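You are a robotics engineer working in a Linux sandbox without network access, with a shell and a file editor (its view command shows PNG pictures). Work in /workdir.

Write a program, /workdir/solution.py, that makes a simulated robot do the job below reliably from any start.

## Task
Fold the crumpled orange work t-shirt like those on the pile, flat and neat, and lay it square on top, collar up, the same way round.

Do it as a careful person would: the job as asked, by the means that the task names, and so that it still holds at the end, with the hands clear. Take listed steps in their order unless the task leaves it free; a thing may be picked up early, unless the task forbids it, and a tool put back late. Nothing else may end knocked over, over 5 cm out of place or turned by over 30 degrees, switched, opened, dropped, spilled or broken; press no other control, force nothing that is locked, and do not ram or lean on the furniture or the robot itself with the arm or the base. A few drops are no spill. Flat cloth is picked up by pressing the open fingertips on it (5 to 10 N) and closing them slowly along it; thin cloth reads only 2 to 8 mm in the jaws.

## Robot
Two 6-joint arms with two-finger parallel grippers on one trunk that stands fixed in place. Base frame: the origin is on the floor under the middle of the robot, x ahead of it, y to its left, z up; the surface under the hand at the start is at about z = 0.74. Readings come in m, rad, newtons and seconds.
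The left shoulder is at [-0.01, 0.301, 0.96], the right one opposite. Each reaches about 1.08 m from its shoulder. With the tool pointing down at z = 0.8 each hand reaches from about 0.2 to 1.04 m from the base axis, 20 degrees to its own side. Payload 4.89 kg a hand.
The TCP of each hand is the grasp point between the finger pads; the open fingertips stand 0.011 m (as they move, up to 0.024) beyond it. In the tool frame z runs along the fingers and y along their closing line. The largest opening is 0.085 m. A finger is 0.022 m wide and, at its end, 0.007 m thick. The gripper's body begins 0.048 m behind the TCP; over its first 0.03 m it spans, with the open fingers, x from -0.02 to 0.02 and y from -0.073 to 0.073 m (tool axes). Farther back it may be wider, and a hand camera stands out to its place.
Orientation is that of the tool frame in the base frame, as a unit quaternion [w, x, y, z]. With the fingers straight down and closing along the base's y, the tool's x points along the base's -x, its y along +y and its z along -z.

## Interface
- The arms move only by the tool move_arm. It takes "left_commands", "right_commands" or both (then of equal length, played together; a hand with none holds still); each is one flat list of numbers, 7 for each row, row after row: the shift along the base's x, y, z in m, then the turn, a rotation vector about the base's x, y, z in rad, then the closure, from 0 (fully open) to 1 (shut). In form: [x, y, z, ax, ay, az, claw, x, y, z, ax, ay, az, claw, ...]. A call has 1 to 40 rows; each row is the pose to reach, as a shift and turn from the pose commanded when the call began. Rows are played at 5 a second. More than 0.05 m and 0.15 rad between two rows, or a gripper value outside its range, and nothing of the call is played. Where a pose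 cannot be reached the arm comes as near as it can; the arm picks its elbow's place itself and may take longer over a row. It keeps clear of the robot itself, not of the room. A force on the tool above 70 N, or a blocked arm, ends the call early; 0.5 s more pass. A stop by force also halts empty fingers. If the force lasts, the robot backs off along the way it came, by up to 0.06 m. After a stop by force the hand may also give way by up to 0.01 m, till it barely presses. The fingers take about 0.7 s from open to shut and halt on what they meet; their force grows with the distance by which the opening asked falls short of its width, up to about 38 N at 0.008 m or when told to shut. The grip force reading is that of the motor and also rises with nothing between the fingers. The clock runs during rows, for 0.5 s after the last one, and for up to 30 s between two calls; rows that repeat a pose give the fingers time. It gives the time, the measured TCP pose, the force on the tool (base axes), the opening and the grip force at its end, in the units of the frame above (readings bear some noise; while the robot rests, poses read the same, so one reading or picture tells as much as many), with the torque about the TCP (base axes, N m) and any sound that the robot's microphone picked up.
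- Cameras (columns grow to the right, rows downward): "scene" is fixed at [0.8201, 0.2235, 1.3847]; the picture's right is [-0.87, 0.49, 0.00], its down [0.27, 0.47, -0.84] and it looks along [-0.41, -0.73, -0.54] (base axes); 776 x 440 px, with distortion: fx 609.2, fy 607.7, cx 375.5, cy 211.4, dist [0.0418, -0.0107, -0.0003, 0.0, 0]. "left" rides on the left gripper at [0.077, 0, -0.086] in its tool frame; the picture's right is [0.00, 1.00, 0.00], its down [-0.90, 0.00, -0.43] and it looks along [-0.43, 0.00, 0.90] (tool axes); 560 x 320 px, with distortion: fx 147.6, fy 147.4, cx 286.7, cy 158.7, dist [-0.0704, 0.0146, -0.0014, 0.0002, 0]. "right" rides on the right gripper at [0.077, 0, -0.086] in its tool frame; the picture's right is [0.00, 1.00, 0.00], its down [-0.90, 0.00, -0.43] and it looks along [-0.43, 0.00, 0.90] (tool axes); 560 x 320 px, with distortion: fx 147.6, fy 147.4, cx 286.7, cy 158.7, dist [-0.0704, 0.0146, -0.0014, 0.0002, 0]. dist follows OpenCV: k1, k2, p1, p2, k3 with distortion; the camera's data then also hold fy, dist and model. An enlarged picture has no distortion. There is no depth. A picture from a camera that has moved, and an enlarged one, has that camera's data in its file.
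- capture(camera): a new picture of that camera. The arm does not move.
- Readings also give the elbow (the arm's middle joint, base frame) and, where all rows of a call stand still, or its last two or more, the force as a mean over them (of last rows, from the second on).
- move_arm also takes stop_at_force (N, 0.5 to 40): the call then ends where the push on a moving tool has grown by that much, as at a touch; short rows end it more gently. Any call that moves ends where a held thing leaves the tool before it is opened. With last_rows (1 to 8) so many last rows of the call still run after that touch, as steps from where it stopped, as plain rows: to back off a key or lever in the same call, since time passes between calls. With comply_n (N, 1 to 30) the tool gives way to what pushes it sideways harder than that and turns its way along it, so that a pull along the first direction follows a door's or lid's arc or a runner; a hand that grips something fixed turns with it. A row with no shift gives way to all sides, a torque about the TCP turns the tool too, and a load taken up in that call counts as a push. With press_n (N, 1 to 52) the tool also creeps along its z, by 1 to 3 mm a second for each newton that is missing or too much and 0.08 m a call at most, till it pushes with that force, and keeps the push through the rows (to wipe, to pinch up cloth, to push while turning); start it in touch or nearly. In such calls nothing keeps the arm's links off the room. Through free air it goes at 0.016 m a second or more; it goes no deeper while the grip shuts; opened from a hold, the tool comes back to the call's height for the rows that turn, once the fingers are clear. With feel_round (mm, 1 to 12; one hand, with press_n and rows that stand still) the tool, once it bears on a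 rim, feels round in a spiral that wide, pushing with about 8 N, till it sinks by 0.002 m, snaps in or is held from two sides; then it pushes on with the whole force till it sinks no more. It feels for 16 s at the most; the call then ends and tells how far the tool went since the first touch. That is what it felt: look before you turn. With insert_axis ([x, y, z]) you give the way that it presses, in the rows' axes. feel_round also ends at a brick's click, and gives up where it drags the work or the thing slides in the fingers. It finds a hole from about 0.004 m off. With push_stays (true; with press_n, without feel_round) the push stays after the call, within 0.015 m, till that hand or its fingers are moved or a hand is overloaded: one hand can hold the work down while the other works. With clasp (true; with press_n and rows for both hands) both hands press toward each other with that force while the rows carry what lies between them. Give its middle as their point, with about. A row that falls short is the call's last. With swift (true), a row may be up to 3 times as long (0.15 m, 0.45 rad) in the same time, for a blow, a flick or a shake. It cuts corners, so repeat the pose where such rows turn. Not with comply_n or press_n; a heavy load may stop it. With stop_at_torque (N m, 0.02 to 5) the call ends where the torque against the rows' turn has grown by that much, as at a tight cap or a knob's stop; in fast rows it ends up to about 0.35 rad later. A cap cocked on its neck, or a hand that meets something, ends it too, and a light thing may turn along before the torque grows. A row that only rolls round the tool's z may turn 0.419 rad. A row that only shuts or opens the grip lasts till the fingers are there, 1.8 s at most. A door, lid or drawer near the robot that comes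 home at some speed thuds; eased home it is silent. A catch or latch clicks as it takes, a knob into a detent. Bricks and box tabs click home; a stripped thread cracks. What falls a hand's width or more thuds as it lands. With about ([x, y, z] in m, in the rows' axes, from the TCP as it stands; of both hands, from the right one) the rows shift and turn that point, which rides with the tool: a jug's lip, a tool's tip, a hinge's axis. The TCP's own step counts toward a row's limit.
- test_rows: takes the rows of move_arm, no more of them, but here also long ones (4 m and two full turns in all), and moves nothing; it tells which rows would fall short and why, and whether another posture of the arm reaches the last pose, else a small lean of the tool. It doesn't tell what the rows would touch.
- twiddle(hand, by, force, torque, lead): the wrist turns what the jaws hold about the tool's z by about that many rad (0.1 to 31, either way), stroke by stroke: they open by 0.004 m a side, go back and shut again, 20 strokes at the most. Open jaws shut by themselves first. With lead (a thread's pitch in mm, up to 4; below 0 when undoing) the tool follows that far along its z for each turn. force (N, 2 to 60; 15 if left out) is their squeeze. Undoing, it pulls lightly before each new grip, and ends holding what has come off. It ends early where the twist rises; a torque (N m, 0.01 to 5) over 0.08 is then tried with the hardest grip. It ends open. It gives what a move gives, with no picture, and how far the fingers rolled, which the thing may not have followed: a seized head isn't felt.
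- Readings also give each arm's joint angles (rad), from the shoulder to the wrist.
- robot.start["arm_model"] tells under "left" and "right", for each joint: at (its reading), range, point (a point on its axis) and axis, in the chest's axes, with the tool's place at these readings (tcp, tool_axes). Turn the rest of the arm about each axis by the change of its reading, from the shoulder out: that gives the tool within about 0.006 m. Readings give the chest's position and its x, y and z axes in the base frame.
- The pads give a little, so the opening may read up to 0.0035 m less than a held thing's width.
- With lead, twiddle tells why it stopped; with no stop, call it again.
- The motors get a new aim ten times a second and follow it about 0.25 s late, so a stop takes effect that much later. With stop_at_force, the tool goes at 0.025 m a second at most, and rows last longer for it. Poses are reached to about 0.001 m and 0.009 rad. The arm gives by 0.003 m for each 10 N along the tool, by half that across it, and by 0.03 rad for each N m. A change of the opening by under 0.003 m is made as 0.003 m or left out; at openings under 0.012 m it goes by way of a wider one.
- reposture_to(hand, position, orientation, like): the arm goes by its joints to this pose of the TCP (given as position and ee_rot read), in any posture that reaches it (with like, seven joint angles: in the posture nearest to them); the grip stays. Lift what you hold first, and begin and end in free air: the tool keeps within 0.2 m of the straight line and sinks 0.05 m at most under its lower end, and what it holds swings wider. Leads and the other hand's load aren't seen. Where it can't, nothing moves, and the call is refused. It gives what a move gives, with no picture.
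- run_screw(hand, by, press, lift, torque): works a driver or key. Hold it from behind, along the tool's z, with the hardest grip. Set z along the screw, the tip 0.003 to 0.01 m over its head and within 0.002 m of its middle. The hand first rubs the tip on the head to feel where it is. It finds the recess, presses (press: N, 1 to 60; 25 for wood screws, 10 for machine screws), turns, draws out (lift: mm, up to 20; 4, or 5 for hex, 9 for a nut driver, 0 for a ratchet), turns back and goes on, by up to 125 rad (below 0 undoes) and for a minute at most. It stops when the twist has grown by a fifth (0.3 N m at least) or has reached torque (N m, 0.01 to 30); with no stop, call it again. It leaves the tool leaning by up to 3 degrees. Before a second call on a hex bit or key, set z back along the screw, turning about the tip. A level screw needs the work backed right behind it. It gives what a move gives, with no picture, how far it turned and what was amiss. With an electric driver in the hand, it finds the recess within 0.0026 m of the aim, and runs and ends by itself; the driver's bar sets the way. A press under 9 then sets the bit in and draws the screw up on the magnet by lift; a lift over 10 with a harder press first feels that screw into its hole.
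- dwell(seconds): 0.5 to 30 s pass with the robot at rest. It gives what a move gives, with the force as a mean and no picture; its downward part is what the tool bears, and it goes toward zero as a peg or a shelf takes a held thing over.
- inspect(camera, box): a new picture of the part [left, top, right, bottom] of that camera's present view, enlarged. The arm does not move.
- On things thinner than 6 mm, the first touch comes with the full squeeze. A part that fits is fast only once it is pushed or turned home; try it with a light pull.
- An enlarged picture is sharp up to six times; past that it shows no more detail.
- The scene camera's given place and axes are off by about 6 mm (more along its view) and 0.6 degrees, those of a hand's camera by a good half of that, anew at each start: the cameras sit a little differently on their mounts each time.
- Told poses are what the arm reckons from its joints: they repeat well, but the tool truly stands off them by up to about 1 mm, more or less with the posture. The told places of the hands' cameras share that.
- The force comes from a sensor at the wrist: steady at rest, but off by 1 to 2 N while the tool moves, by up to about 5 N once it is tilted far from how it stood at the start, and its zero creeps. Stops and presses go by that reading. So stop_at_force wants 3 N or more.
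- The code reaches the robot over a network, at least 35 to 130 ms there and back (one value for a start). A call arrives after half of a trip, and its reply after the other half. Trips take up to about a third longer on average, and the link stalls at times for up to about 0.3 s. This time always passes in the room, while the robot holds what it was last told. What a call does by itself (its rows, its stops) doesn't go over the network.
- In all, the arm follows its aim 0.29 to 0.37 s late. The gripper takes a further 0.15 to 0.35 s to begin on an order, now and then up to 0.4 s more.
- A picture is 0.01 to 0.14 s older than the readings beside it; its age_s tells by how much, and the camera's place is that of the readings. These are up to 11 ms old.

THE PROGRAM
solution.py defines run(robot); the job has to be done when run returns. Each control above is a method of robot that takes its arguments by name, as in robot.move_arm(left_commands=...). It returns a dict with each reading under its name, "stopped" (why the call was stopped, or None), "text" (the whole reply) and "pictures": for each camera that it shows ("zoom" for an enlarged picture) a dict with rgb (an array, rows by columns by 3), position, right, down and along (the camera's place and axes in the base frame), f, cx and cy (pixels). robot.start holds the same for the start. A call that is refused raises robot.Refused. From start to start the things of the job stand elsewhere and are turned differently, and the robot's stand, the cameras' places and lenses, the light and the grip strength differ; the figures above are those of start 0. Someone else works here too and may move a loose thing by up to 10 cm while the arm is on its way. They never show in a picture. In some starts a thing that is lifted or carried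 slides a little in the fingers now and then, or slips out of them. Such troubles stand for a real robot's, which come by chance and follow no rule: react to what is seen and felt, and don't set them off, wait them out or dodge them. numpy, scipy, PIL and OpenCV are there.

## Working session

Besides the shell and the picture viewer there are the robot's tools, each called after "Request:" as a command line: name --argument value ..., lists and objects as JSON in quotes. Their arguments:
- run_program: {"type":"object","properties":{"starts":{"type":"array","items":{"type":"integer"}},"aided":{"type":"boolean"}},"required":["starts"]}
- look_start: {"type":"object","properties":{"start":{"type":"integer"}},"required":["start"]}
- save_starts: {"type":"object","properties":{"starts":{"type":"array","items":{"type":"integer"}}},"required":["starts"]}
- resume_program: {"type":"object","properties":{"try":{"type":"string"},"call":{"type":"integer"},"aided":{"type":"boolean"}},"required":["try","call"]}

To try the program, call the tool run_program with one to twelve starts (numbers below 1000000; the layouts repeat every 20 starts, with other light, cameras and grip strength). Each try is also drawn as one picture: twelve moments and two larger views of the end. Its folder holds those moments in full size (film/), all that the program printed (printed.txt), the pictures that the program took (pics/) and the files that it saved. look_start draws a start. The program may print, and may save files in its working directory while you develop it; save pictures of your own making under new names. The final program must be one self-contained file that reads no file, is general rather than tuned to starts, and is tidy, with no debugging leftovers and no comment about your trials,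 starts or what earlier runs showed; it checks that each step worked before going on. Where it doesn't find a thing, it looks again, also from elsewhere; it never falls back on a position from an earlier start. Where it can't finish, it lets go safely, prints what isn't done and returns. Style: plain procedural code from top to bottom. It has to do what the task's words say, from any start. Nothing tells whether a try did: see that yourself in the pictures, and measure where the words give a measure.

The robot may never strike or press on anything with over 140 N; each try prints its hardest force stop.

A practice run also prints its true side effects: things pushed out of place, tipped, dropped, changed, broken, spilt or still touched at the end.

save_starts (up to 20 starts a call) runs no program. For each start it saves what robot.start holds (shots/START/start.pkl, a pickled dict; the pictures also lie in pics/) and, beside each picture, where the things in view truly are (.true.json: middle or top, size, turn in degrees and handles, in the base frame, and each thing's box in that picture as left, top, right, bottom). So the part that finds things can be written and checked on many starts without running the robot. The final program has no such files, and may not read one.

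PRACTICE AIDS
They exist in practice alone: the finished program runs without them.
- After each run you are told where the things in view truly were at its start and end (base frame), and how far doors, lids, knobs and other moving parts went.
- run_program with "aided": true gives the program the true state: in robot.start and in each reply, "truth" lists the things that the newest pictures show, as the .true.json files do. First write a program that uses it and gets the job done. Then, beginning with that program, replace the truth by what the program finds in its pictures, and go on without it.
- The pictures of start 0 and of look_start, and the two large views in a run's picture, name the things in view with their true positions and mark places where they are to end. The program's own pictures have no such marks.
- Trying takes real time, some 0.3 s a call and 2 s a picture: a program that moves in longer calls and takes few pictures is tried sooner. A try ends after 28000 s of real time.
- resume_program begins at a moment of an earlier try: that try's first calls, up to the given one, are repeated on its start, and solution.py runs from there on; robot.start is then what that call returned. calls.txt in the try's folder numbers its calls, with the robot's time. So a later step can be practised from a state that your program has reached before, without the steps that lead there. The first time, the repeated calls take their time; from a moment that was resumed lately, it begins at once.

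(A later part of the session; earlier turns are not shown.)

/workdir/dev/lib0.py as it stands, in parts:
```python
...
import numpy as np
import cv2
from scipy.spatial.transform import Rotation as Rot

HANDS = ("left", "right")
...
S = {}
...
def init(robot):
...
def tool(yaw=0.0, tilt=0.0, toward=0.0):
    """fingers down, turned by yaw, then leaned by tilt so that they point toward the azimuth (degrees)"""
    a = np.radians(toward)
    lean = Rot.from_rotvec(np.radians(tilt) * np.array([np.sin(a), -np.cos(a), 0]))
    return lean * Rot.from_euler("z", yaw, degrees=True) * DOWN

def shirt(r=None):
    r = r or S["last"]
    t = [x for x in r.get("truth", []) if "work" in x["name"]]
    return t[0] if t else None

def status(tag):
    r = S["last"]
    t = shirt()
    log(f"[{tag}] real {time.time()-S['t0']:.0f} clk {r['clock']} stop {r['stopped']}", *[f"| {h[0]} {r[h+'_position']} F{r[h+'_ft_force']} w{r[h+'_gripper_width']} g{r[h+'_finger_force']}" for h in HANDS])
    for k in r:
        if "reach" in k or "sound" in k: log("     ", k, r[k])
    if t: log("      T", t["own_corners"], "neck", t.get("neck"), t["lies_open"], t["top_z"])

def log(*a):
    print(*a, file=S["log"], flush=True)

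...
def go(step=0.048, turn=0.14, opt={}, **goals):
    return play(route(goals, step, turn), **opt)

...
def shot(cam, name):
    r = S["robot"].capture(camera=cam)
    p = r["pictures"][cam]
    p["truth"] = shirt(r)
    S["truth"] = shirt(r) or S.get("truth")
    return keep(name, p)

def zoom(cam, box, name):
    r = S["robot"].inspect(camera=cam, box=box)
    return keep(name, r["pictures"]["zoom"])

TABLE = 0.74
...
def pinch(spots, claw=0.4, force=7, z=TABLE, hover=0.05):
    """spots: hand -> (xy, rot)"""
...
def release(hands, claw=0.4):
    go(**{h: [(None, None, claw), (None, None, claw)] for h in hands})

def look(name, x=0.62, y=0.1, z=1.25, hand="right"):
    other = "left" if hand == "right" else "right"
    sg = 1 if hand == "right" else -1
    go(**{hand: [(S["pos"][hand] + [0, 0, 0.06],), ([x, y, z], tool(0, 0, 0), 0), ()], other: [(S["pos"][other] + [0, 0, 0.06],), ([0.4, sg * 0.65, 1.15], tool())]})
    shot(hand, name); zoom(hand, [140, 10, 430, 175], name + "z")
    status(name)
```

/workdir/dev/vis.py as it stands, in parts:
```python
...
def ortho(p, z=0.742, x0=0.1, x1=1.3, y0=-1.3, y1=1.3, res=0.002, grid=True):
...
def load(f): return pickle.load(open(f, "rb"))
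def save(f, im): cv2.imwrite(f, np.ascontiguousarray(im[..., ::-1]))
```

View /workdir/pics/o1.png

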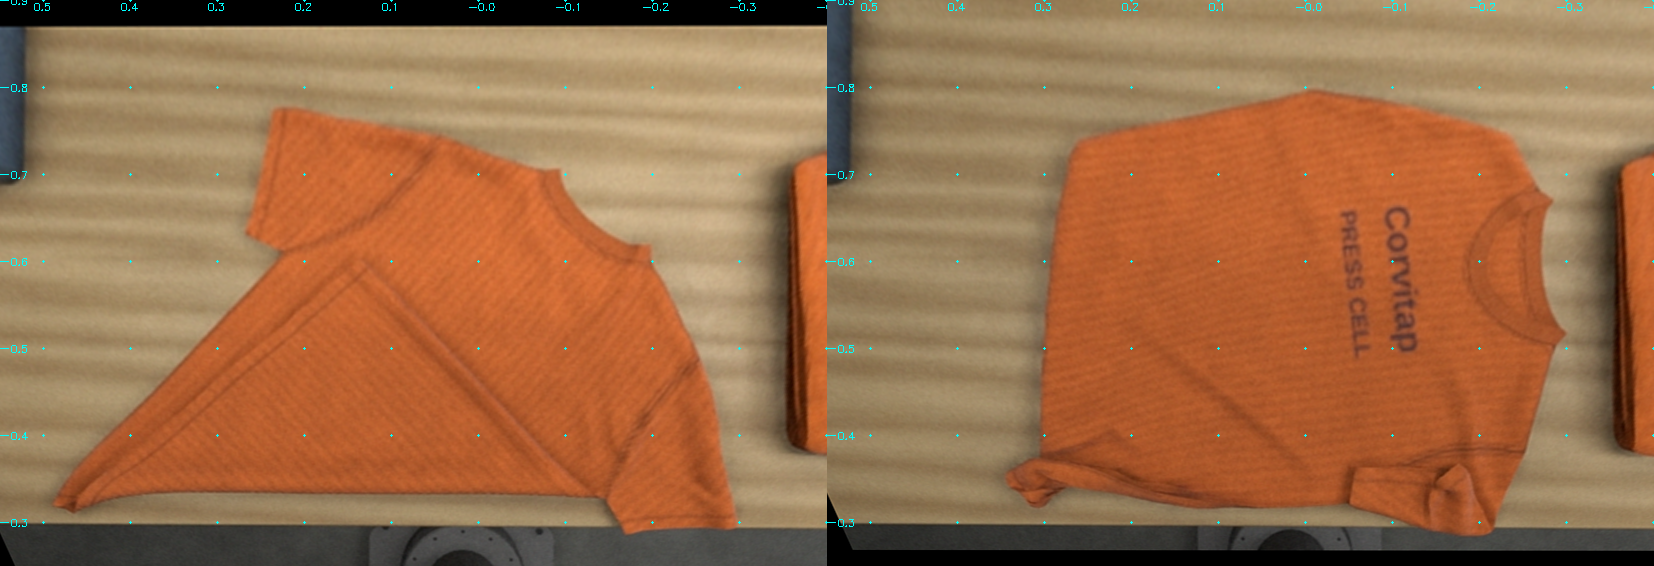

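```bash
cd /workdir && cat >> dev/lib0.py <<'EOF'

BASE = {"left": np.array([0.06, 0.42]), "right": np.array([0.06, -0.42])}
SIDE = {"left": 1, "right": -1}

def span(h, pos, rot):
    t = rot.apply([0, 0, 1])
    w = np.asarray(pos) - 0.242 * t
    d = w[:2] - BASE[h]
    r = max(np.linalg.norm(d), 0.14)
    phi = np.arctan2(d[1], d[0]) + SIDE[h] * np.arcsin(0.134 / r)
    er, el = np.array([np.cos(phi), np.sin(phi), 0]), np.array([-np.sin(phi), np.cos(phi), 0])
    a = np.cross(t, el); a /= np.linalg.norm(a)
    return np.hypot(np.sqrt(r * r - 0.134 ** 2) - 0.1 * a @ er, w[2] - 0.1 * a[2] - 0.96)

def aim(h, pos, yaw, least=0):
    d = np.asarray(pos)[:2] - BASE[h]
    az = np.degrees(np.arctan2(d[1], d[0]))
    if np.linalg.norm(d) < 0.36 and pos[2] < 1.0:
        return tool(yaw, -min(35, (0.36 - np.linalg.norm(d)) * 300), az)
    rots = [tool(yaw, t, az) for t in range(least, 96, 5)]
    sp = [span(h, pos, r) for r in rots]
    for r, s in zip(rots, sp):
        if s < 0.79: return r
    return rots[int(np.argmin(sp))]

def wp(h, pos, yaw, claw=None, least=0):
    return (np.array(pos, float), aim(h, pos, yaw, least), claw)

def pinch_rot(h, xy, yaw):
    best = None
    for dy in (0, 15, -15, 30, -30, 45, -45, 60, -60, 75, -75, 90):
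        for t in range(-45, 46, 5):
            rot = tool(yaw + dy, t, yaw + dy)
            pos = np.array([xy[0], xy[1], TABLE + 0.05]) - 0.024 * rot.apply([0, 0, 1])
            cost = abs(dy) + 0.6 * abs(t) + 5000 * max(0, span(h, pos, rot) - 0.80)
            if best is None or cost < best[0]: best = (cost, rot, yaw + dy)
    return best[1], best[2]

def shirt_frame(t):
    """from truth: the two sides as (hem corner, sleeve corner)"""
    c = np.array(t["own_corners"])[:, :2]
    return (c[0], c[3]), (c[1], c[2])

def wrap(a, about=0):
    return (a - about + 180) % 360 - 180 + about

def side_frame(hem, slv, inner):
    """truth corners (u .227, v .005) and (u .33, v .525): world unit vectors for u (outward) and v"""
    d = (slv - hem) / np.linalg.norm(slv - hem)
    n = np.array([-d[1], d[0]])
    if n @ (inner - hem) > 0: n = -n
    a = np.arctan2(0.103, 0.52)
    v = d * np.cos(a) - n * np.sin(a); u = n * np.cos(a) + d * np.sin(a)
    return u, v

def side_hold(hem, slv, inner, along, claw=0.6, ga=(0.222, 0.02), gc=(0.315, 0.495)):
    u, v = side_frame(hem, slv, inner)
    pa = hem + (ga[0] - 0.227) * u + (ga[1] - 0.005) * v
    pc = slv + (gc[0] - 0.33) * u + (gc[1] - 0.525) * v
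    hh, hs = ("left", "right") if pa[1] > pc[1] else ("right", "left")
    # yaw of the line from the right hand's end to the left hand's end, relative to +y
    ax = v if hs == "left" else -v
    turn = np.degrees(np.arctan2(ax[1], ax[0])) - 90
    spots, rel = {}, {}
    for h, p in ((hh, pa), (hs, pc)):
        rot, yaw = pinch_rot(h, p, turn + (0 if along else -90 * SIDE[h]))
        spots[h] = (p, rot); rel[h] = yaw - turn
    log("hold", hh, pa, hs, pc, turn, rel)
    go(**{h: [(np.r_[spots[h][0], 0.86] - 0.05 * spots[h][1].apply([0, 0, 1]) * [1, 1, 0], spots[h][1], claw)] for h in HANDS})
    pinch(spots, claw=claw)
    return hh, hs, rel, turn

def lay_fold(hh, hs, rel, turn, xf, ymid, ga=(0.21, 0.02), gc=(0.30, 0.495), fold=True, slack=0.0):
    sg = SIDE[hs]
    g = {hh: ga, hs: gc}
    y = {hh: ymid + sg * (ga[1] - 0.34), hs: ymid + sg * (gc[1] - 0.34 - slack)}
    go(**{h: [wp(h, S["pos"][h] + [0, 0, 0.12], rel[h] + turn, 1.0)] for h in HANDS})
    xs = xf + 0.50
    go(**{h: [wp(h, [0.72, y[h], 1.15 + g[h][0]], rel[h]), wp(h, [xs + 0.01, y[h], TABLE + 0.40 + g[h][0]], rel[h]), (), (), ()] for h in HANDS}); status("up")
    shot("scene", "hang")
    ways = {}
    for h in HANDS:
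        r = g[h][0] - 0.143
        ways[h] = [wp(h, [xs + 0.01, y[h], TABLE + 0.37 + g[h][0]], rel[h]), wp(h, [xf + 0.2, y[h], TABLE + 0.02 + 0.2 + r], rel[h]), wp(h, [xf - r * 0.5, y[h], TABLE + 0.03 + 0.75 * r], rel[h]), wp(h, [xf - r, y[h], TABLE + 0.04], rel[h]), ()]
    go(**ways); status("down")
    if fold: fold_over(g, {h: np.array([xf, y[h]]) for h in HANDS}, np.array([1.0, 0]), rel)

def fold_over(g, foot, inward, yaw):
    ways = {}
    for h in HANDS:
        r = g[h][0] - 0.143
        ways[h] = [wp(h, np.r_[foot[h] - r * np.cos(a) * inward, TABLE + 0.034 + 0.6 * r * np.sin(a)], yaw[h]) for a in np.linspace(0, np.pi, 9)[1:]] + [()]
    go(step=0.03, **ways); status("folded")
    release(HANDS, 0.3)
EOF
cat > dev/e5.py <<'EOF'

def run(robot):
    init(robot)
    hem, slv, inner = np.array([0.322, 0.495]), np.array([0.784, 0.22]), np.array([0.331, -0.262])
    hold = side_hold(hem, slv, inner, along=False, claw=0.55)
    lay_fold(*hold, 0.44, 0.1)
    look("a", 0.6, 0.05, 1.25)
    t = shirt()
    a, b = shirt_frame(t)
    if a[0][0] < b[0][0]: a, b = b, a
    hold = side_hold(a[0], a[1], np.array(t["centre"][:2]), along=True, claw=0.55)
    lay_fold(*hold, 0.44, 0.1, ga=(0.215, 0.035), gc=(0.305, 0.48))
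    look("b", 0.6, 0.05, 1.25)
EOF
sed -i 's/(\[x, y, z\], tool(0, 0, 0), 0)/wp(hand, [x, y, z], 0, 0)/' dev/lib0.py
cat dev/lib0.py dev/e5.py > solution.py
cat > dev/show.py <<'EOF'
import sys, glob
from vis import *
d = sorted(glob.glob(f"/workdir/runs/{sys.argv[1]}*"))[-1] + "/"
ims = [ortho(load(d + n + ".pkl"), x0=0.28, x1=1.0, y0=-0.42, y1=0.55, res=0.0012) for n in sys.argv[2:]]
if len(ims) % 2 and len(ims) > 1: ims.append(ims[0] * 0)
save("/workdir/pics/o1.png", np.vstack([np.hstack(ims[i:i + 2]) for i in range(0, len(ims), 2)]))
EOF
```

```text
(no output)
```

Request:
resume_program --try "runs/005_start11" --call 25 --aided true

```text
start 11: the program ran to its end; ended at 145 s after 26 calls; force stops 0; side effects: none; picture: runs/007_start11/film.png
truly, at the start (base frame, m): orange work t-shirt middle [0.579, -0.058, 0.781], its own corners (two of the hem, then the upper outer ends) [[0.441, -0.021, 0.742], [0.578, -0.039, 0.741], [0.497, -0.139, 0.743], [0.506, 0.018, 0.741]], the middle of its top edge [0.719, -0.06, 0.749], 13% lying open; folded orange t-shirt middle [0.57, -0.474, 0.769], turned -89.0 degrees; folded orange t-shirt middle [0.576, -0.482, 0.749], turned -91.0 degrees
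truly, at the end (base frame, m): orange work t-shirt middle [0.6, 0.093, 0.752], its own corners (two of the hem, then the upper outer ends) [[0.522, 0.398, 0.753], [0.763, 0.407, 0.742], [0.858, -0.044, 0.751], [0.6, -0.025, 0.759]], the middle of its top edge [0.547, -0.064, 0.742], 52% lying open
```

```bash
cd /workdir; cat runs/007*/log.txt; cd dev; python3 show.py 007 az bz
```

```text
hold left [0.32980952 0.48125186] right [0.75166351 0.22890793] 48.0333334045464 {'left': np.float64(-90.0), 'right': np.float64(105.0)}
[pre] real 8 clk 70.2 stop None | l [0.33, 0.4816, 0.7677] F[-0.1, 0.6, 0.4] w0.0381 g0.0 | r [0.739, 0.2358, 0.7692] F[-1.9, -0.4, 0.5] w0.0381 g0.1
      T [[0.609, 0.144, 0.747], [0.321, 0.495, 0.742], [0.784, 0.22, 0.742], [0.331, -0.262, 0.741]] neck [0.652, -0.124, 0.742] 0.65 0.763
[pinched] real 69 clk 78.3 stop None | l [0.3299, 0.481, 0.7658] F[0.3, 0.2, 3.1] w0.003 g30.0 | r [0.7451, 0.2325, 0.7665] F[-3.1, -1.1, 11.0] w0.003 g30.0
      T [[0.615, 0.149, 0.747], [0.32, 0.49, 0.743], [0.784, 0.228, 0.742], [0.331, -0.262, 0.741]] neck [0.654, -0.12, 0.742] 0.65 0.764
[up] real 132 clk 86.4 stop None | l [0.9504, 0.4204, 1.3484] F[0.9, -0.6, -1.2] w0.0022 g29.4 | r [0.9493, -0.0543, 1.4358] F[-0.8, 0.2, 0.5] w0.003 g29.2
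      T [[0.94, 0.425, 0.882], [0.967, 0.434, 1.334], [1.0, -0.039, 1.442], [0.893, -0.055, 0.751]] neck [1.017, -0.037, 1.073] 0.11 1.458
[down] real 176 clk 93.1 stop None | l [0.3736, 0.4203, 0.779] F[0.4, 0.1, 0.8] w0.0022 g29.1 | r [0.283, -0.0547, 0.7753] F[-0.4, 0.0, -0.2] w0.0022 g28.8
      T [[0.801, 0.437, 0.742], [0.368, 0.433, 0.757], [0.295, -0.059, 0.747], [0.878, -0.056, 0.741]] neck [0.626, -0.018, 0.746] 0.76 0.772
[folded] real 206 clk 97.7 stop None | l [0.5072, 0.4201, 0.7732] F[0.2, -0.5, 0.4] w0.0022 g29.1 | r [0.5965, -0.0544, 0.7715] F[-1.9, 0.4, 5.0] w0.0022 g28.8
      T [[0.801, 0.437, 0.742], [0.507, 0.433, 0.75], [0.583, -0.061, 0.75], [0.878, -0.056, 0.741]] neck [0.63, -0.018, 0.746] 0.64 0.778
[a] real 240 clk 104.9 stop None | l [0.4002, 0.65, 1.1489] F[-0.2, -0.1, 0.0] w0.0596 g0.1 | r [0.5986, 0.0501, 1.2455] F[-0.3, 0.8, -0.2] w0.0833 g0.0
      T [[0.801, 0.437, 0.742], [0.523, 0.417, 0.747], [0.562, -0.066, 0.767], [0.878, -0.056, 0.741]] neck [0.619, -0.022, 0.746] 0.65 0.784
hold left [0.79539513 0.42221537] right [ 0.86423036 -0.02541574] -2.3268332222123007 {'left': np.float64(0.0), 'right': np.float64(0.0)}
[pre] real 256 clk 112.0 stop None | l [0.796, 0.4229, 0.7656] F[0.0, 0.0, 1.3] w0.0396 g0.0 | r [0.864, -0.0252, 0.7664] F[-0.9, -0.1, 7.2] w0.0389 g0.7
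      T [[0.802, 0.437, 0.742], [0.523, 0.417, 0.747], [0.562, -0.066, 0.767], [0.878, -0.055, 0.74]] neck [0.619, -0.022, 0.746] 0.65 0.784
[pinched] real 340 clk 121.1 stop None | l [0.7963, 0.4221, 0.7664] F[0.0, -2.4, 7.8] w0.003 g28.1 | r [0.8645, -0.0255, 0.7681] F[1.0, -1.0, 7.2] w0.0085 g5.5
      T [[0.802, 0.423, 0.742], [0.523, 0.418, 0.747], [0.566, -0.063, 0.769], [0.879, -0.041, 0.74]] neck [0.624, -0.022, 0.746] 0.65 0.783
[up] real 414 clk 128.0 stop None | l [0.9496, 0.405, 1.352] F[0.8, -0.9, -1.6] w0.0022 g27.6 | r [0.9487, -0.0396, 1.4415] F[-1.8, 0.1, 1.9] w0.0052 g33.1
      T [[0.972, 0.406, 1.341], [0.961, 0.382, 0.89], [0.96, -0.036, 0.81], [0.999, -0.031, 1.45]] neck [1.026, -0.051, 1.104] 0.12 1.48
[down] real 469 clk 133.9 stop None | l [0.3675, 0.4047, 0.7771] F[0.3, -0.2, 0.9] w0.0022 g28.0 | r [0.277, -0.0396, 0.7767] F[-0.3, 0.6, 1.1] w0.0052 g33.0
      T [[0.367, 0.405, 0.752], [0.763, 0.407, 0.742], [0.858, -0.044, 0.751], [0.3, -0.034, 0.746]] neck [0.541, -0.069, 0.742] 0.69 0.784
[folded] real 504 clk 138.4 stop None | l [0.5111, 0.4049, 0.7722] F[-0.1, -0.6, 3.5] w0.0022 g27.3 | r [0.6016, -0.0392, 0.7745] F[-2.7, 0.1, 8.5] w0.0052 g33.3
      T [[0.517, 0.405, 0.748], [0.763, 0.407, 0.742], [0.858, -0.044, 0.751], [0.598, -0.03, 0.746]] neck [0.544, -0.067, 0.742] 0.52 0.792
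[b] real 534 clk 145.0 stop None | l [0.3996, 0.6507, 1.1467] F[0.3, -0.2, 0.0] w0.0596 g0.1 | r [0.599, 0.0507, 1.2471] F[-1.5, -0.9, 0.3] w0.0851 g0.1
      T [[0.522, 0.398, 0.753], [0.763, 0.407, 0.742], [0.858, -0.044, 0.751], [0.6, -0.025, 0.759]] neck [0.547, -0.064, 0.742] 0.52 0.791
```

View /workdir/pics/o1.png

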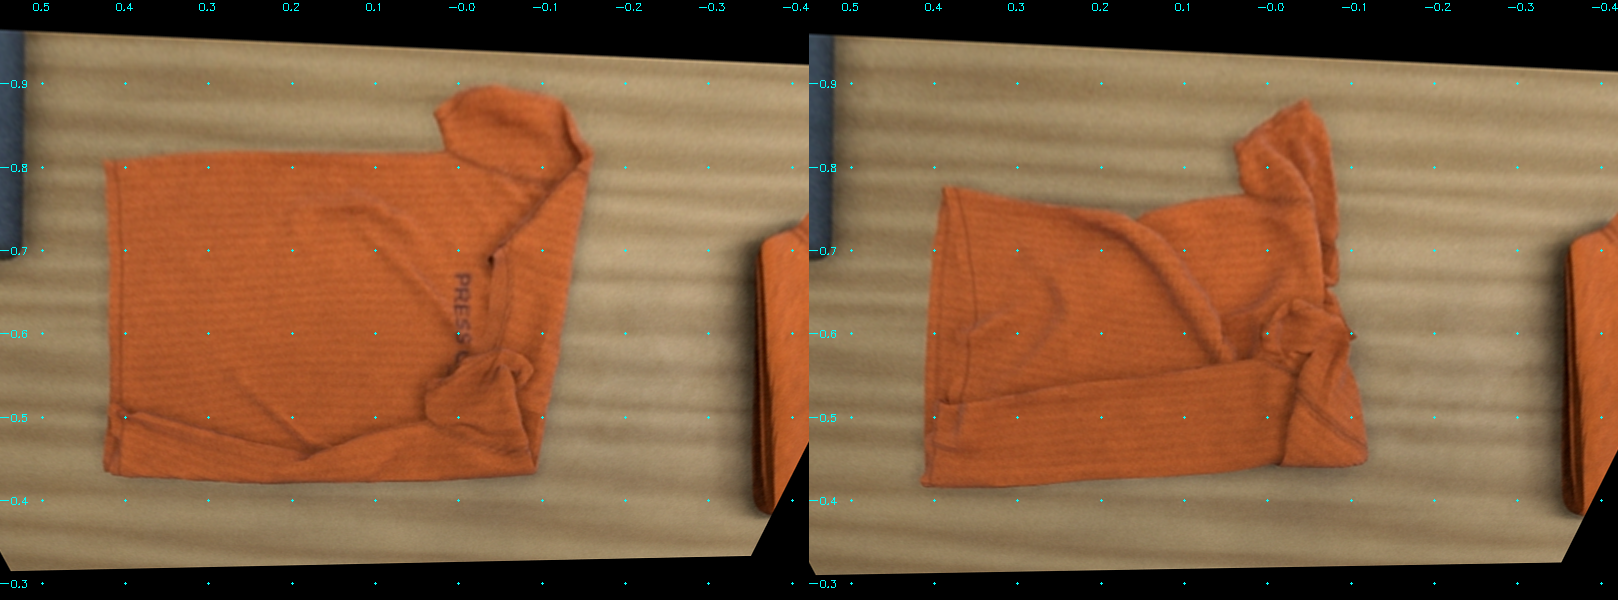

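```bash
cd /workdir && cat > dev/see.py <<'EOF'

RES = 0.002
X_TOP, Y_LEFT, ROWS, COLS = 1.3, 1.3, 600, 1300
HALF = [(0, 0), (0.24, 0), (0.24, 0.39), (0.287, 0.382), (0.358, 0.51), (0.195, 0.612), (0.084, 0.662), (0.069, 0.678), (0.04, 0.661), (0, 0.655)]
OUTLINE = np.array(HALF[1:] + [(-u, v) for u, v in HALF[-2:0:-1]])

def project(pic, points):
    d = np.asarray(points, float) - pic["position"]
    depth = np.maximum(d @ pic["along"], 1e-3)
    x, y = d @ pic["right"] / depth, d @ pic["down"] / depth
    r2 = x * x + y * y
    ok = (depth > 0.01) & (r2 < 6)
    if "dist" in pic:
        k1, k2, p1, p2, k3 = pic["dist"]
        r2 = np.minimum(r2, 6)
        g = 1 + k1 * r2 + k2 * r2 ** 2 + k3 * r2 ** 3
        x, y = x * g + 2 * p1 * x * y + p2 * (r2 + 2 * x * x), y * g + p1 * (r2 + 2 * y * y) + 2 * p2 * x * y
    return np.where(ok, pic["f"] * x + pic["cx"], -999), np.where(ok, pic.get("fy", pic["f"]) * y + pic["cy"], -999)

def to_cell(xy):
    xy = np.asarray(xy, float)
    return np.stack([(Y_LEFT - xy[..., 1]) / RES, (X_TOP - xy[..., 0]) / RES], -1)

def to_world(cell):
    cell = np.asarray(cell, float)
    return np.stack([X_TOP - cell[..., 1] * RES, Y_LEFT - cell[..., 0] * RES], -1)

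GRID = to_world(np.stack(np.meshgrid(np.arange(COLS), np.arange(ROWS)), -1))

def top_view(pic, z):
    u, v = project(pic, np.dstack([GRID, np.full((ROWS, COLS), z)]))
    return cv2.remap(np.ascontiguousarray(pic["rgb"]), u.astype(np.float32), v.astype(np.float32), cv2.INTER_LINEAR).astype(np.float32)

def orange(view):
    r, g, b = cv2.split(cv2.GaussianBlur(view, (0, 0), 0.8) + 1)
    return (r > 1.62 * g) & (r > 2.0 * b) & (r > 30)

def blobs(mask, least=0.004):
    mask = cv2.morphologyEx(mask.astype(np.uint8), cv2.MORPH_CLOSE, np.ones((3, 3), np.uint8))
    found = cv2.findContours(mask, cv2.RETR_EXTERNAL, cv2.CHAIN_APPROX_NONE)[0]
    return sorted([c[:, 0] for c in found if cv2.contourArea(c) * RES ** 2 > least], key=lambda c: -cv2.contourArea(c))

def fill(cells):
    return cv2.fillPoly(np.zeros((ROWS, COLS), np.uint8), [np.round(cells).astype(np.int32)], 1) > 0

def resample(ring, step):
    ring = np.vstack([ring, ring[:1]])
    s = np.r_[0, np.cumsum(np.linalg.norm(np.diff(ring, axis=0), axis=1))]
    t = np.arange(0, s[-1], step)
    pts = np.c_[np.interp(t, s, ring[:, 0]), np.interp(t, s, ring[:, 1])]
    d = np.roll(pts, -1, 0) - np.roll(pts, 1, 0)
    n = np.c_[d[:, 1], -d[:, 0]] / np.maximum(np.linalg.norm(d, axis=1), 1e-9)[:, None]
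    turn = np.sum(pts[:, 0] * np.roll(pts[:, 1], -1) - pts[:, 1] * np.roll(pts[:, 0], -1))
    return pts, n * np.sign(turn)

def spin(a):
    return np.array([[np.cos(a), -np.sin(a)], [np.sin(a), np.cos(a)]])

def place(pose, uv):
    return np.asarray(uv, float) @ spin(pose[2]).T + pose[:2]

def unplace(pose, xy):
    return (np.asarray(xy, float) - pose[:2]) @ spin(pose[2])

PATTERN, PATTERN_OUT = resample(OUTLINE, 0.004)
PATTERN_TREE = cKDTree(PATTERN)

def snug(pose, pts, normals, widths=(0.03, 0.02, 0.015, 0.01), weight=1.0):
    pose = np.array(pose, float)
    for width in np.repeat(widths, 4):
        q = unplace(pose, pts)
        dist, i = PATTERN_TREE.query(q)
        n = PATTERN_OUT[i]
        off = np.sum((q - PATTERN[i]) * n, 1)
        w = weight * np.exp(-0.5 * (dist / width) ** 2) * np.clip(np.sum(normals @ spin(pose[2]) * n, 1), 0, 1) ** 4
        J = np.c_[n, q[:, 0] * n[:, 1] - q[:, 1] * n[:, 0]]
        step = np.linalg.solve(J.T @ (J * w[:, None]) + np.diag([0.3, 0.3, 0.02]), J.T @ (w * off))
        pose = np.r_[place(pose, step[:2]), pose[2] + step[2]]
    return pose

def match(pose, pts, normals):
    q = unplace(pose, pts)
    dist, i = PATTERN_TREE.query(q)
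    along = np.sum(normals @ spin(pose[2]) * PATTERN_OUT[i], 1)
    outside = np.sum((q - PATTERN[i]) * PATTERN_OUT[i], 1) > 0
    return 0.008 * np.sum(np.exp(-0.5 * (dist / 0.012) ** 2) * (along > 0.8) - outside * np.clip(dist / 0.03 - 0.6, 0, 1))

def fit_shirt(pts, normals):
    cell = 0.012
    g = (np.stack(np.meshgrid(np.arange(-45, 46), np.arange(-45, 46)), -1) * cell).reshape(-1, 2)
    middle = pts.mean(0)
    ij = np.clip(np.round((pts - middle) / cell).astype(int) + 75, 0, 150)
    edge = np.zeros((151, 151), np.float32)
    np.add.at(edge, (ij[:, 1], ij[:, 0]), 1)
    found = []
    for a in np.radians(np.arange(0, 360, 6)):
        q = g @ spin(a) + [0, 0.35]
        dist, i = PATTERN_TREE.query(q)
        outside = np.sum((q - PATTERN[i]) * PATTERN_OUT[i], 1) > 0
        kernel = (np.exp(-0.5 * (dist / 0.016) ** 2) + 1 - outside * np.clip(dist / 0.04 - 0.5, 0, 1)).reshape(91, 91).astype(np.float32)
        _, best, _, at = cv2.minMaxLoc(cv2.matchTemplate(edge, kernel, cv2.TM_CCORR))
        found.append((best, np.r_[middle + (np.array(at) - 30) * cell - spin(a) @ [0, 0.35], a]))
    poses = [snug(p, pts, normals) for _, p in sorted(found, key=lambda f: -f[0])[:14]]
    pose = max(poses, key=lambda p: match(p, pts, normals))
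    return pose, match(pose, pts, normals)

def print_share(view, mask, pose):
    chest = fill(to_cell(place(pose, [(-0.1, 0.42), (0.1, 0.42), (0.1, 0.56), (-0.1, 0.56)]))) & mask
    if chest.sum() < 500:
        return 0.0
    r, g, b = (view[chest] + 1).T
    return float(np.mean((r < 0.72 * np.median(r)) & (b / r > 1.8 * np.median(b / r))))
EOF
cat > dev/t_fit.py <<'EOF'
import numpy as np, cv2, pickle, sys, time
from scipy.spatial import cKDTree
exec(open('/workdir/dev/see.py').read())
out=[]
for f in sys.argv[1:]:
    pic=pickle.load(open('/workdir/runs/'+f+'.pkl','rb'))
    v=top_view(pic,0.745); bl=blobs(orange(v))
    bl=[b for b in bl if to_world(b).mean(0)[1]>-0.3]
    pts,n=resample(to_world(bl[0]),0.008)
    t=time.time(); pose,sc=fit_shirt(pts,n); t=time.time()-t
    im=v.astype(np.uint8).copy()
    cv2.polylines(im,[bl[0]],True,(0,255,0)); cv2.polylines(im,[np.round(to_cell(place(pose,OUTLINE))).astype(np.int32)],True,(0,0,255))
    im=im[130:530,350:880].copy(); cv2.putText(im,f"{f} {sc:.2f} pr {print_share(v,fill(bl[0]),pose):.3f} A {cv2.contourArea(bl[0])*RES**2:.3f} t{t:.1f}",(5,15),0,0.5,(255,255,255)); out.append(im)
while len(out)%3: out.append(out[0]*0)
cv2.imwrite('/workdir/pics/o1.png',np.vstack([np.hstack(out[i:i+3]) for i in range(0,len(out),3)])[...,::-1])
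EOF
python3 dev/t_fit.py 005_start2/l5 005_start11/l5 005_start16/l5 005_start14/l5 005_start17/l5 006_start11/az 006_start11/bz 007_start11/az 007_start11/bz
```

```text
(no output)
```

View /workdir/pics/o1.png

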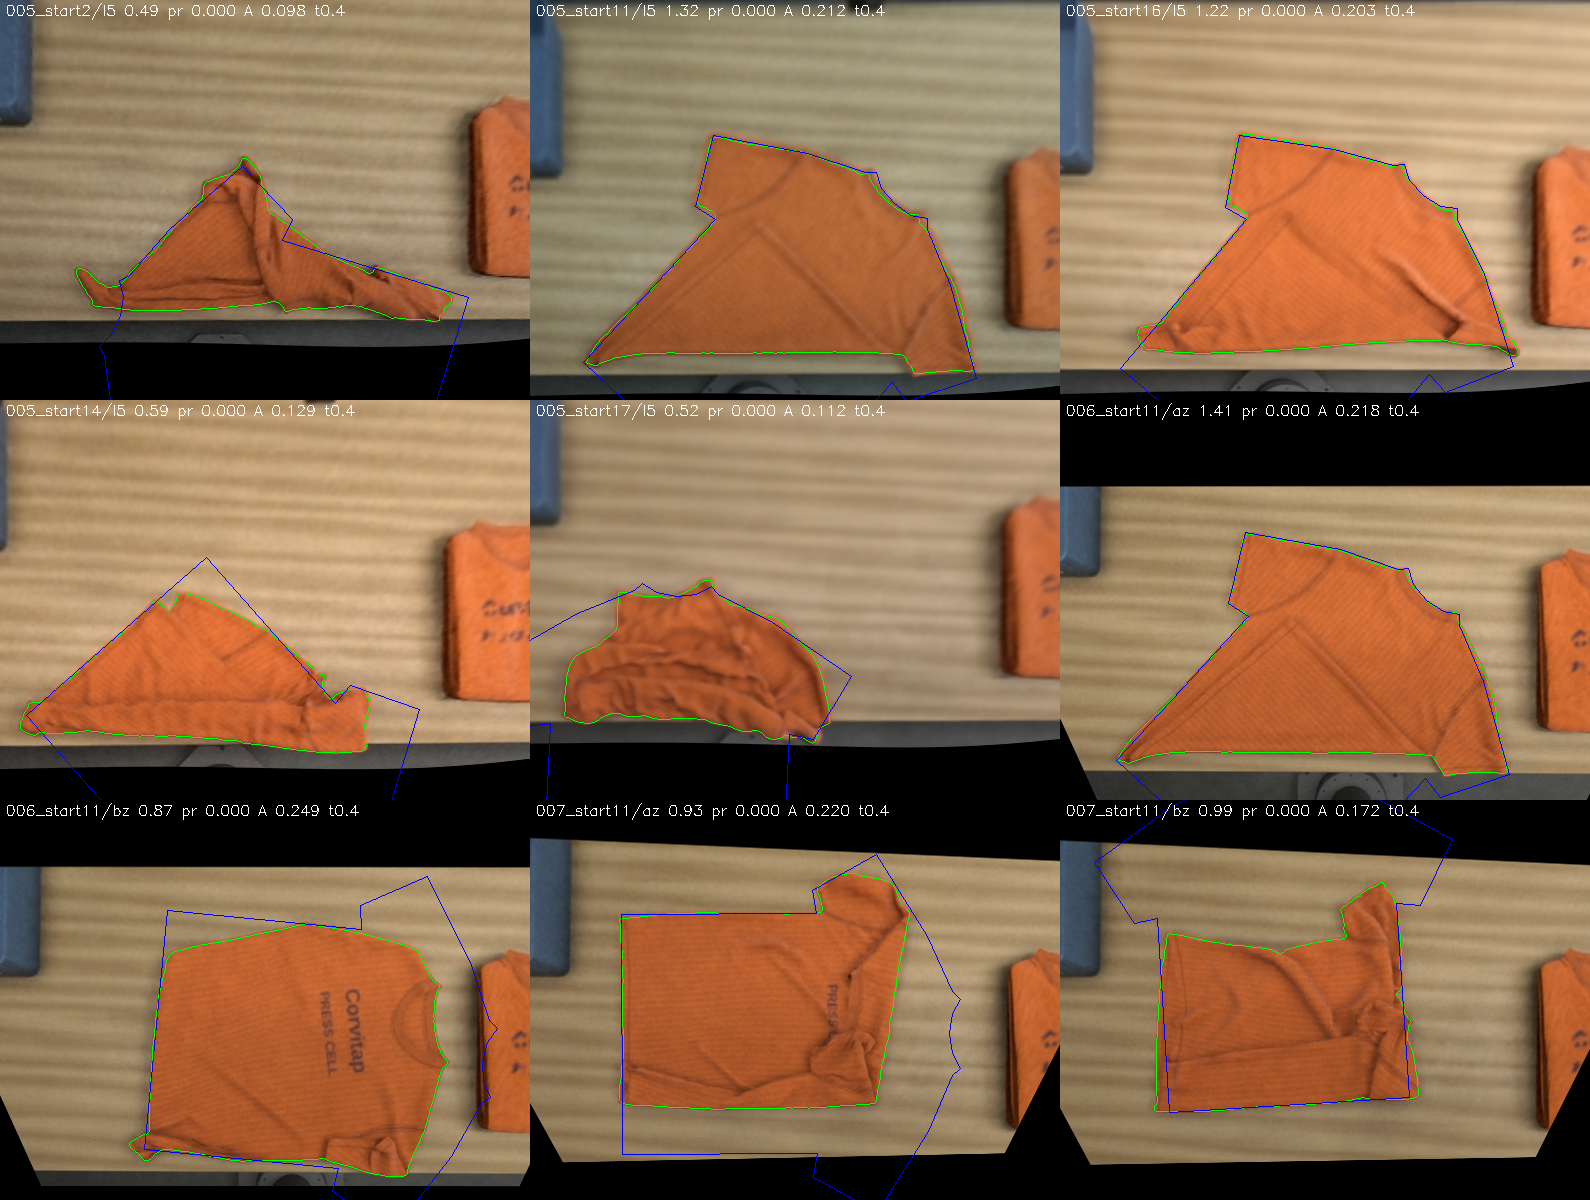

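```bash
cd /workdir && python3 - <<'EOF'
s=open('dev/see.py').read()
s=s.replace('''PATTERN_TREE = cKDTree(PATTERN)
''','''PATTERN_TREE = cKDTree(PATTERN)
PATTERN_WEIGHT = np.where(PATTERN[:, 1] > 0.6, 2.0, np.where(PATTERN[:, 1] > 0.375, 1.0, 0.6))
''')
s=s.replace("np.sum(np.exp(-0.5 * (dist / 0.012) ** 2) * (along > 0.8)","np.sum(PATTERN_WEIGHT[i] * np.exp(-0.5 * (dist / 0.012) ** 2) * (along > 0.8)")
s=s.replace("kernel = (np.exp(","kernel = (PATTERN_WEIGHT[i] * np.exp(")
open('dev/see.py','w').write(s)
s=open('dev/lib0.py').read()
s=s.replace("import cv2\n","import cv2\nfrom scipy.spatial import cKDTree\n")
s=s.replace('''shot(hand, name); zoom(hand, [140, 10, 430, 175], name + "z")
    status(name)''','''p = shot(hand, name)
    u, v = project(p, [[x, y, TABLE] for x in (0.3, 1.0) for y in (-0.35, 0.55)])
    z = zoom(hand, [int(max(0, u.min())), int(max(0, v.min())), int(min(559, u.max())), int(min(319, v.max()))], name + "z")
    status(name)
    view = top_view(z, 0.745)
    bl = [b for b in blobs(orange(view)) if to_world(b).mean(0)[1] > -0.3]
    pts, n = resample(to_world(bl[0]), 0.008)
    pose, sc = fit_shirt(pts, n)
    log("fit", pose, sc)
    return pose, pts''')
s+='''

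def edge_v(pose, pts, u, top):
    q = unplace(pose, pts)
    q = q[np.abs(q[:, 0] - u) < 0.008]
    return q[:, 1].max() if top else q[:, 1].min()

def hold_line(p1, p2, claw=0.55, across=True, left_first=None):
    if (p1[1] < p2[1]) if left_first is None else not left_first: p1, p2 = p2, p1
    d = p1 - p2
    turn = np.degrees(np.arctan2(d[1], d[0])) - 90
    spots, rel = {}, {}
    for h, p in (("left", p1), ("right", p2)):
        rot, yaw = pinch_rot(h, p, turn + (-90 * SIDE[h] if across else 0))
        spots[h] = (p, rot); rel[h] = yaw - turn
    log("hold", p1, p2, turn, rel)
    go(**{h: [(np.r_[spots[h][0], 0.86] - 0.05 * spots[h][1].apply([0, 0, 1]) * [1, 1, 0], spots[h][1], claw)] for h in HANDS})
    pinch(spots, claw=claw)
    return dict(rel=rel, turn=turn, L=np.linalg.norm(d), mid=(p1 + p2) / 2)

def pair(hold, xy, z, turn=0, extra=0.0):
    d = spin(np.radians(turn)) @ [0, (hold["L"] + extra) / 2]
    return {h: wp(h, np.r_[np.asarray(xy) + SIDE[h] * d, z], hold["rel"][h] + turn, 1.0) for h in HANDS}

def go_pairs(ps, **k):
    return go(**k, **{h: [p[h] for p in ps] for h in HANDS})

def hang_lay(hold, length, x_end, y, way, extra=0.0, z=TABLE, over=0.03, rest=3):
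    """way: +1 the cloth trails away from the robot"""
    top = TABLE + 0.024 + length + 0.03
    xs = x_end + way * (length + over)
    m = hold["mid"]
    ps = [pair(hold, m, TABLE + 0.15, hold["turn"])]
    for f in (0.33, 0.66, 1):
        ps.append(pair(hold, m + (np.array([0.62, y]) - m) * f, TABLE + 0.15 + (top + z - TABLE - TABLE - 0.15) * f, hold["turn"] * (1 - f), extra * f))
    ps += [pair(hold, [xs, y], top + z - TABLE, 0, extra)] * (1 + rest)
    go_pairs(ps); status("up"); shot("scene", "hang%d" % S["n"]); S["n"] += 1
    ps = [pair(hold, [xs + (x_end + way * 0.02 - xs) * f, y], z + 0.024 + length * (1 - f) + 0.018 * f, 0, extra) for f in (0, 0.33, 0.66, 1)]
    ps += [pair(hold, [x_end, y], z + 0.034, 0, extra)] * 2
    go_pairs(ps); status("down")
    release(HANDS, 0.45)
'''
open('dev/lib0.py','w').write(s)
EOF
cat > dev/e6.py <<'EOF'

def far_sign(pose):
    return 1 if place(pose, [1, 0])[0] > pose[0] else -1

def run(robot):
    init(robot)
    pose, pts = look("a", 0.55, 0.05, 1.25)
    s = far_sign(pose)
    hold = hold_line(place(pose, [s * 0.225, 0.025]), place(pose, [s * 0.185, 0.598]))
    hang_lay(hold, 0.56, 0.37, 0.12, 1)
    pose, pts = look("b", 0.6, 0.05, 1.25)
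    s = far_sign(pose); u = s * 0.143
    hold = hold_line(place(pose, [u, edge_v(pose, pts, u, False) + 0.015]), place(pose, [u, edge_v(pose, pts, u, True) - 0.018]))
    hang_lay(hold, 0.50, 0.83, 0.1, -1)
    pose, pts = look("c", 0.55, 0.05, 1.25)
EOF
cat dev/lib0.py dev/see.py dev/e6.py > solution.py
```

```text
(no output)
```

Request:
resume_program --try "runs/005_start11" --call 25

```text
start 11: the program ran to its end; ended at 128 s after 25 calls; force stops 0; side effects: none; picture: runs/008_start11/film.png
truly, at the start (base frame, m): orange work t-shirt middle [0.579, -0.058, 0.781], its own corners (two of the hem, then the upper outer ends) [[0.441, -0.021, 0.742], [0.578, -0.039, 0.741], [0.497, -0.139, 0.743], [0.506, 0.018, 0.741]], the middle of its top edge [0.719, -0.06, 0.749], 13% lying open; folded orange t-shirt middle [0.57, -0.474, 0.769], turned -89.0 degrees; folded orange t-shirt middle [0.576, -0.482, 0.749], turned -91.0 degrees
truly, at the end (base frame, m): orange work t-shirt middle [0.602, 0.112, 0.744], its own corners (two of the hem, then the upper outer ends) [[0.728, 0.376, 0.742], [0.566, 0.464, 0.742], [0.275, 0.091, 0.662], [0.84, -0.181, 0.743]], the middle of its top edge [0.493, -0.167, 0.742], 82% lying open
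```

```bash
cd /workdir; cat runs/008*/log.txt; cd dev; python3 show.py 008 bz cz
```

```text
[a] real 4 clk 66.4 stop None | l [0.4003, 0.6501, 1.1499] F[0.0, -0.2, 0.1] w0.0851 g0.1 | r [0.5504, 0.0505, 1.2494] F[0.0, -0.2, -0.1] w0.0851 g0.1
fit [0.15870724 0.3103224  3.97067061] 1.7199936906962714
hold [0.32914003 0.45932799] [0.72459573 0.04274212] 43.50944057280637 {'left': np.float64(-90.0), 'right': np.float64(90.0)}
[pre] real 16 clk 74.4 stop None | l [0.3298, 0.4593, 0.7756] F[-0.2, 0.3, 0.7] w0.0389 g0.0 | r [0.7248, 0.0428, 0.7669] F[-0.9, 0.7, 1.3] w0.0377 g0.0
      left hand out of reach, approached as far as the arm can row 2 (row 2: the arm would meet the robot's body; short by 0.008 m and 0.0 rad)
[pinched] real 114 clk 82.7 stop None | l [0.3301, 0.4596, 0.7661] F[1.2, -1.3, 7.2] w0.003 g29.7 | r [0.7254, 0.0429, 0.7662] F[0.2, 0.0, 7.1] w0.0041 g33.1
[up] real 227 clk 89.0 stop None | l [0.9598, 0.4068, 1.3514] F[1.4, -0.3, -1.6] w0.003 g29.8 | r [0.9596, -0.1677, 1.3496] F[-0.4, -0.5, -0.6] w0.0033 g30.7
[down] real 287 clk 94.4 stop None | l [0.3698, 0.407, 0.7721] F[0.8, 0.4, 0.9] w0.003 g29.7 | r [0.3697, -0.1672, 0.7715] F[0.9, -0.6, 2.9] w0.0033 g30.7
[b] real 309 clk 100.0 stop None | l [0.3998, 0.6496, 1.1477] F[0.0, 0.0, 0.0] w0.0466 g0.0 | r [0.5993, 0.0498, 1.2459] F[-0.6, -0.7, -0.6] w0.0847 g0.0
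fit [0.45560361 0.40150776 3.59677727] 0.9308535507210698
hold [0.62046965 0.38995398] [ 0.8624191 -0.1043595] 26.080157560442814 {'left': np.float64(-90.0), 'right': np.float64(90.0)}
[pre] real 318 clk 107.4 stop None | l [0.6198, 0.39, 0.7661] F[-1.3, 0.2, 6.5] w0.0377 g0.6 | r [0.862, -0.1047, 0.7646] F[-1.5, 0.3, 4.2] w0.0385 g0.7
[pinched] real 350 clk 111.3 stop None | l [0.6203, 0.3896, 0.7675] F[0.5, 0.4, 7.2] w0.0037 g29.6 | r [0.8625, -0.1047, 0.7662] F[-2.8, -1.1, 7.7] w0.003 g34.8
[up] real 405 clk 117.0 stop None | l [0.2997, 0.3747, 1.291] F[0.7, 0.0, -0.6] w0.0033 g29.1 | r [0.2992, -0.1749, 1.2901] F[0.0, -0.6, -0.8] w0.003 g34.7
[down] real 437 clk 121.4 stop None | l [0.8293, 0.375, 0.772] F[-1.1, -0.3, 2.5] w0.0033 g28.9 | r [0.8289, -0.1752, 0.7708] F[-1.8, -0.3, 2.5] w0.003 g34.9
[c] real 456 clk 127.4 stop None | l [0.3993, 0.65, 1.1469] F[0.4, -0.5, 0.1] w0.0474 g0.1 | r [0.5491, 0.0504, 1.2459] F[-0.7, -0.5, -0.1] w0.0851 g0.0
fit [0.74539417 0.42175036 2.69297725] 1.2952559850101542
```

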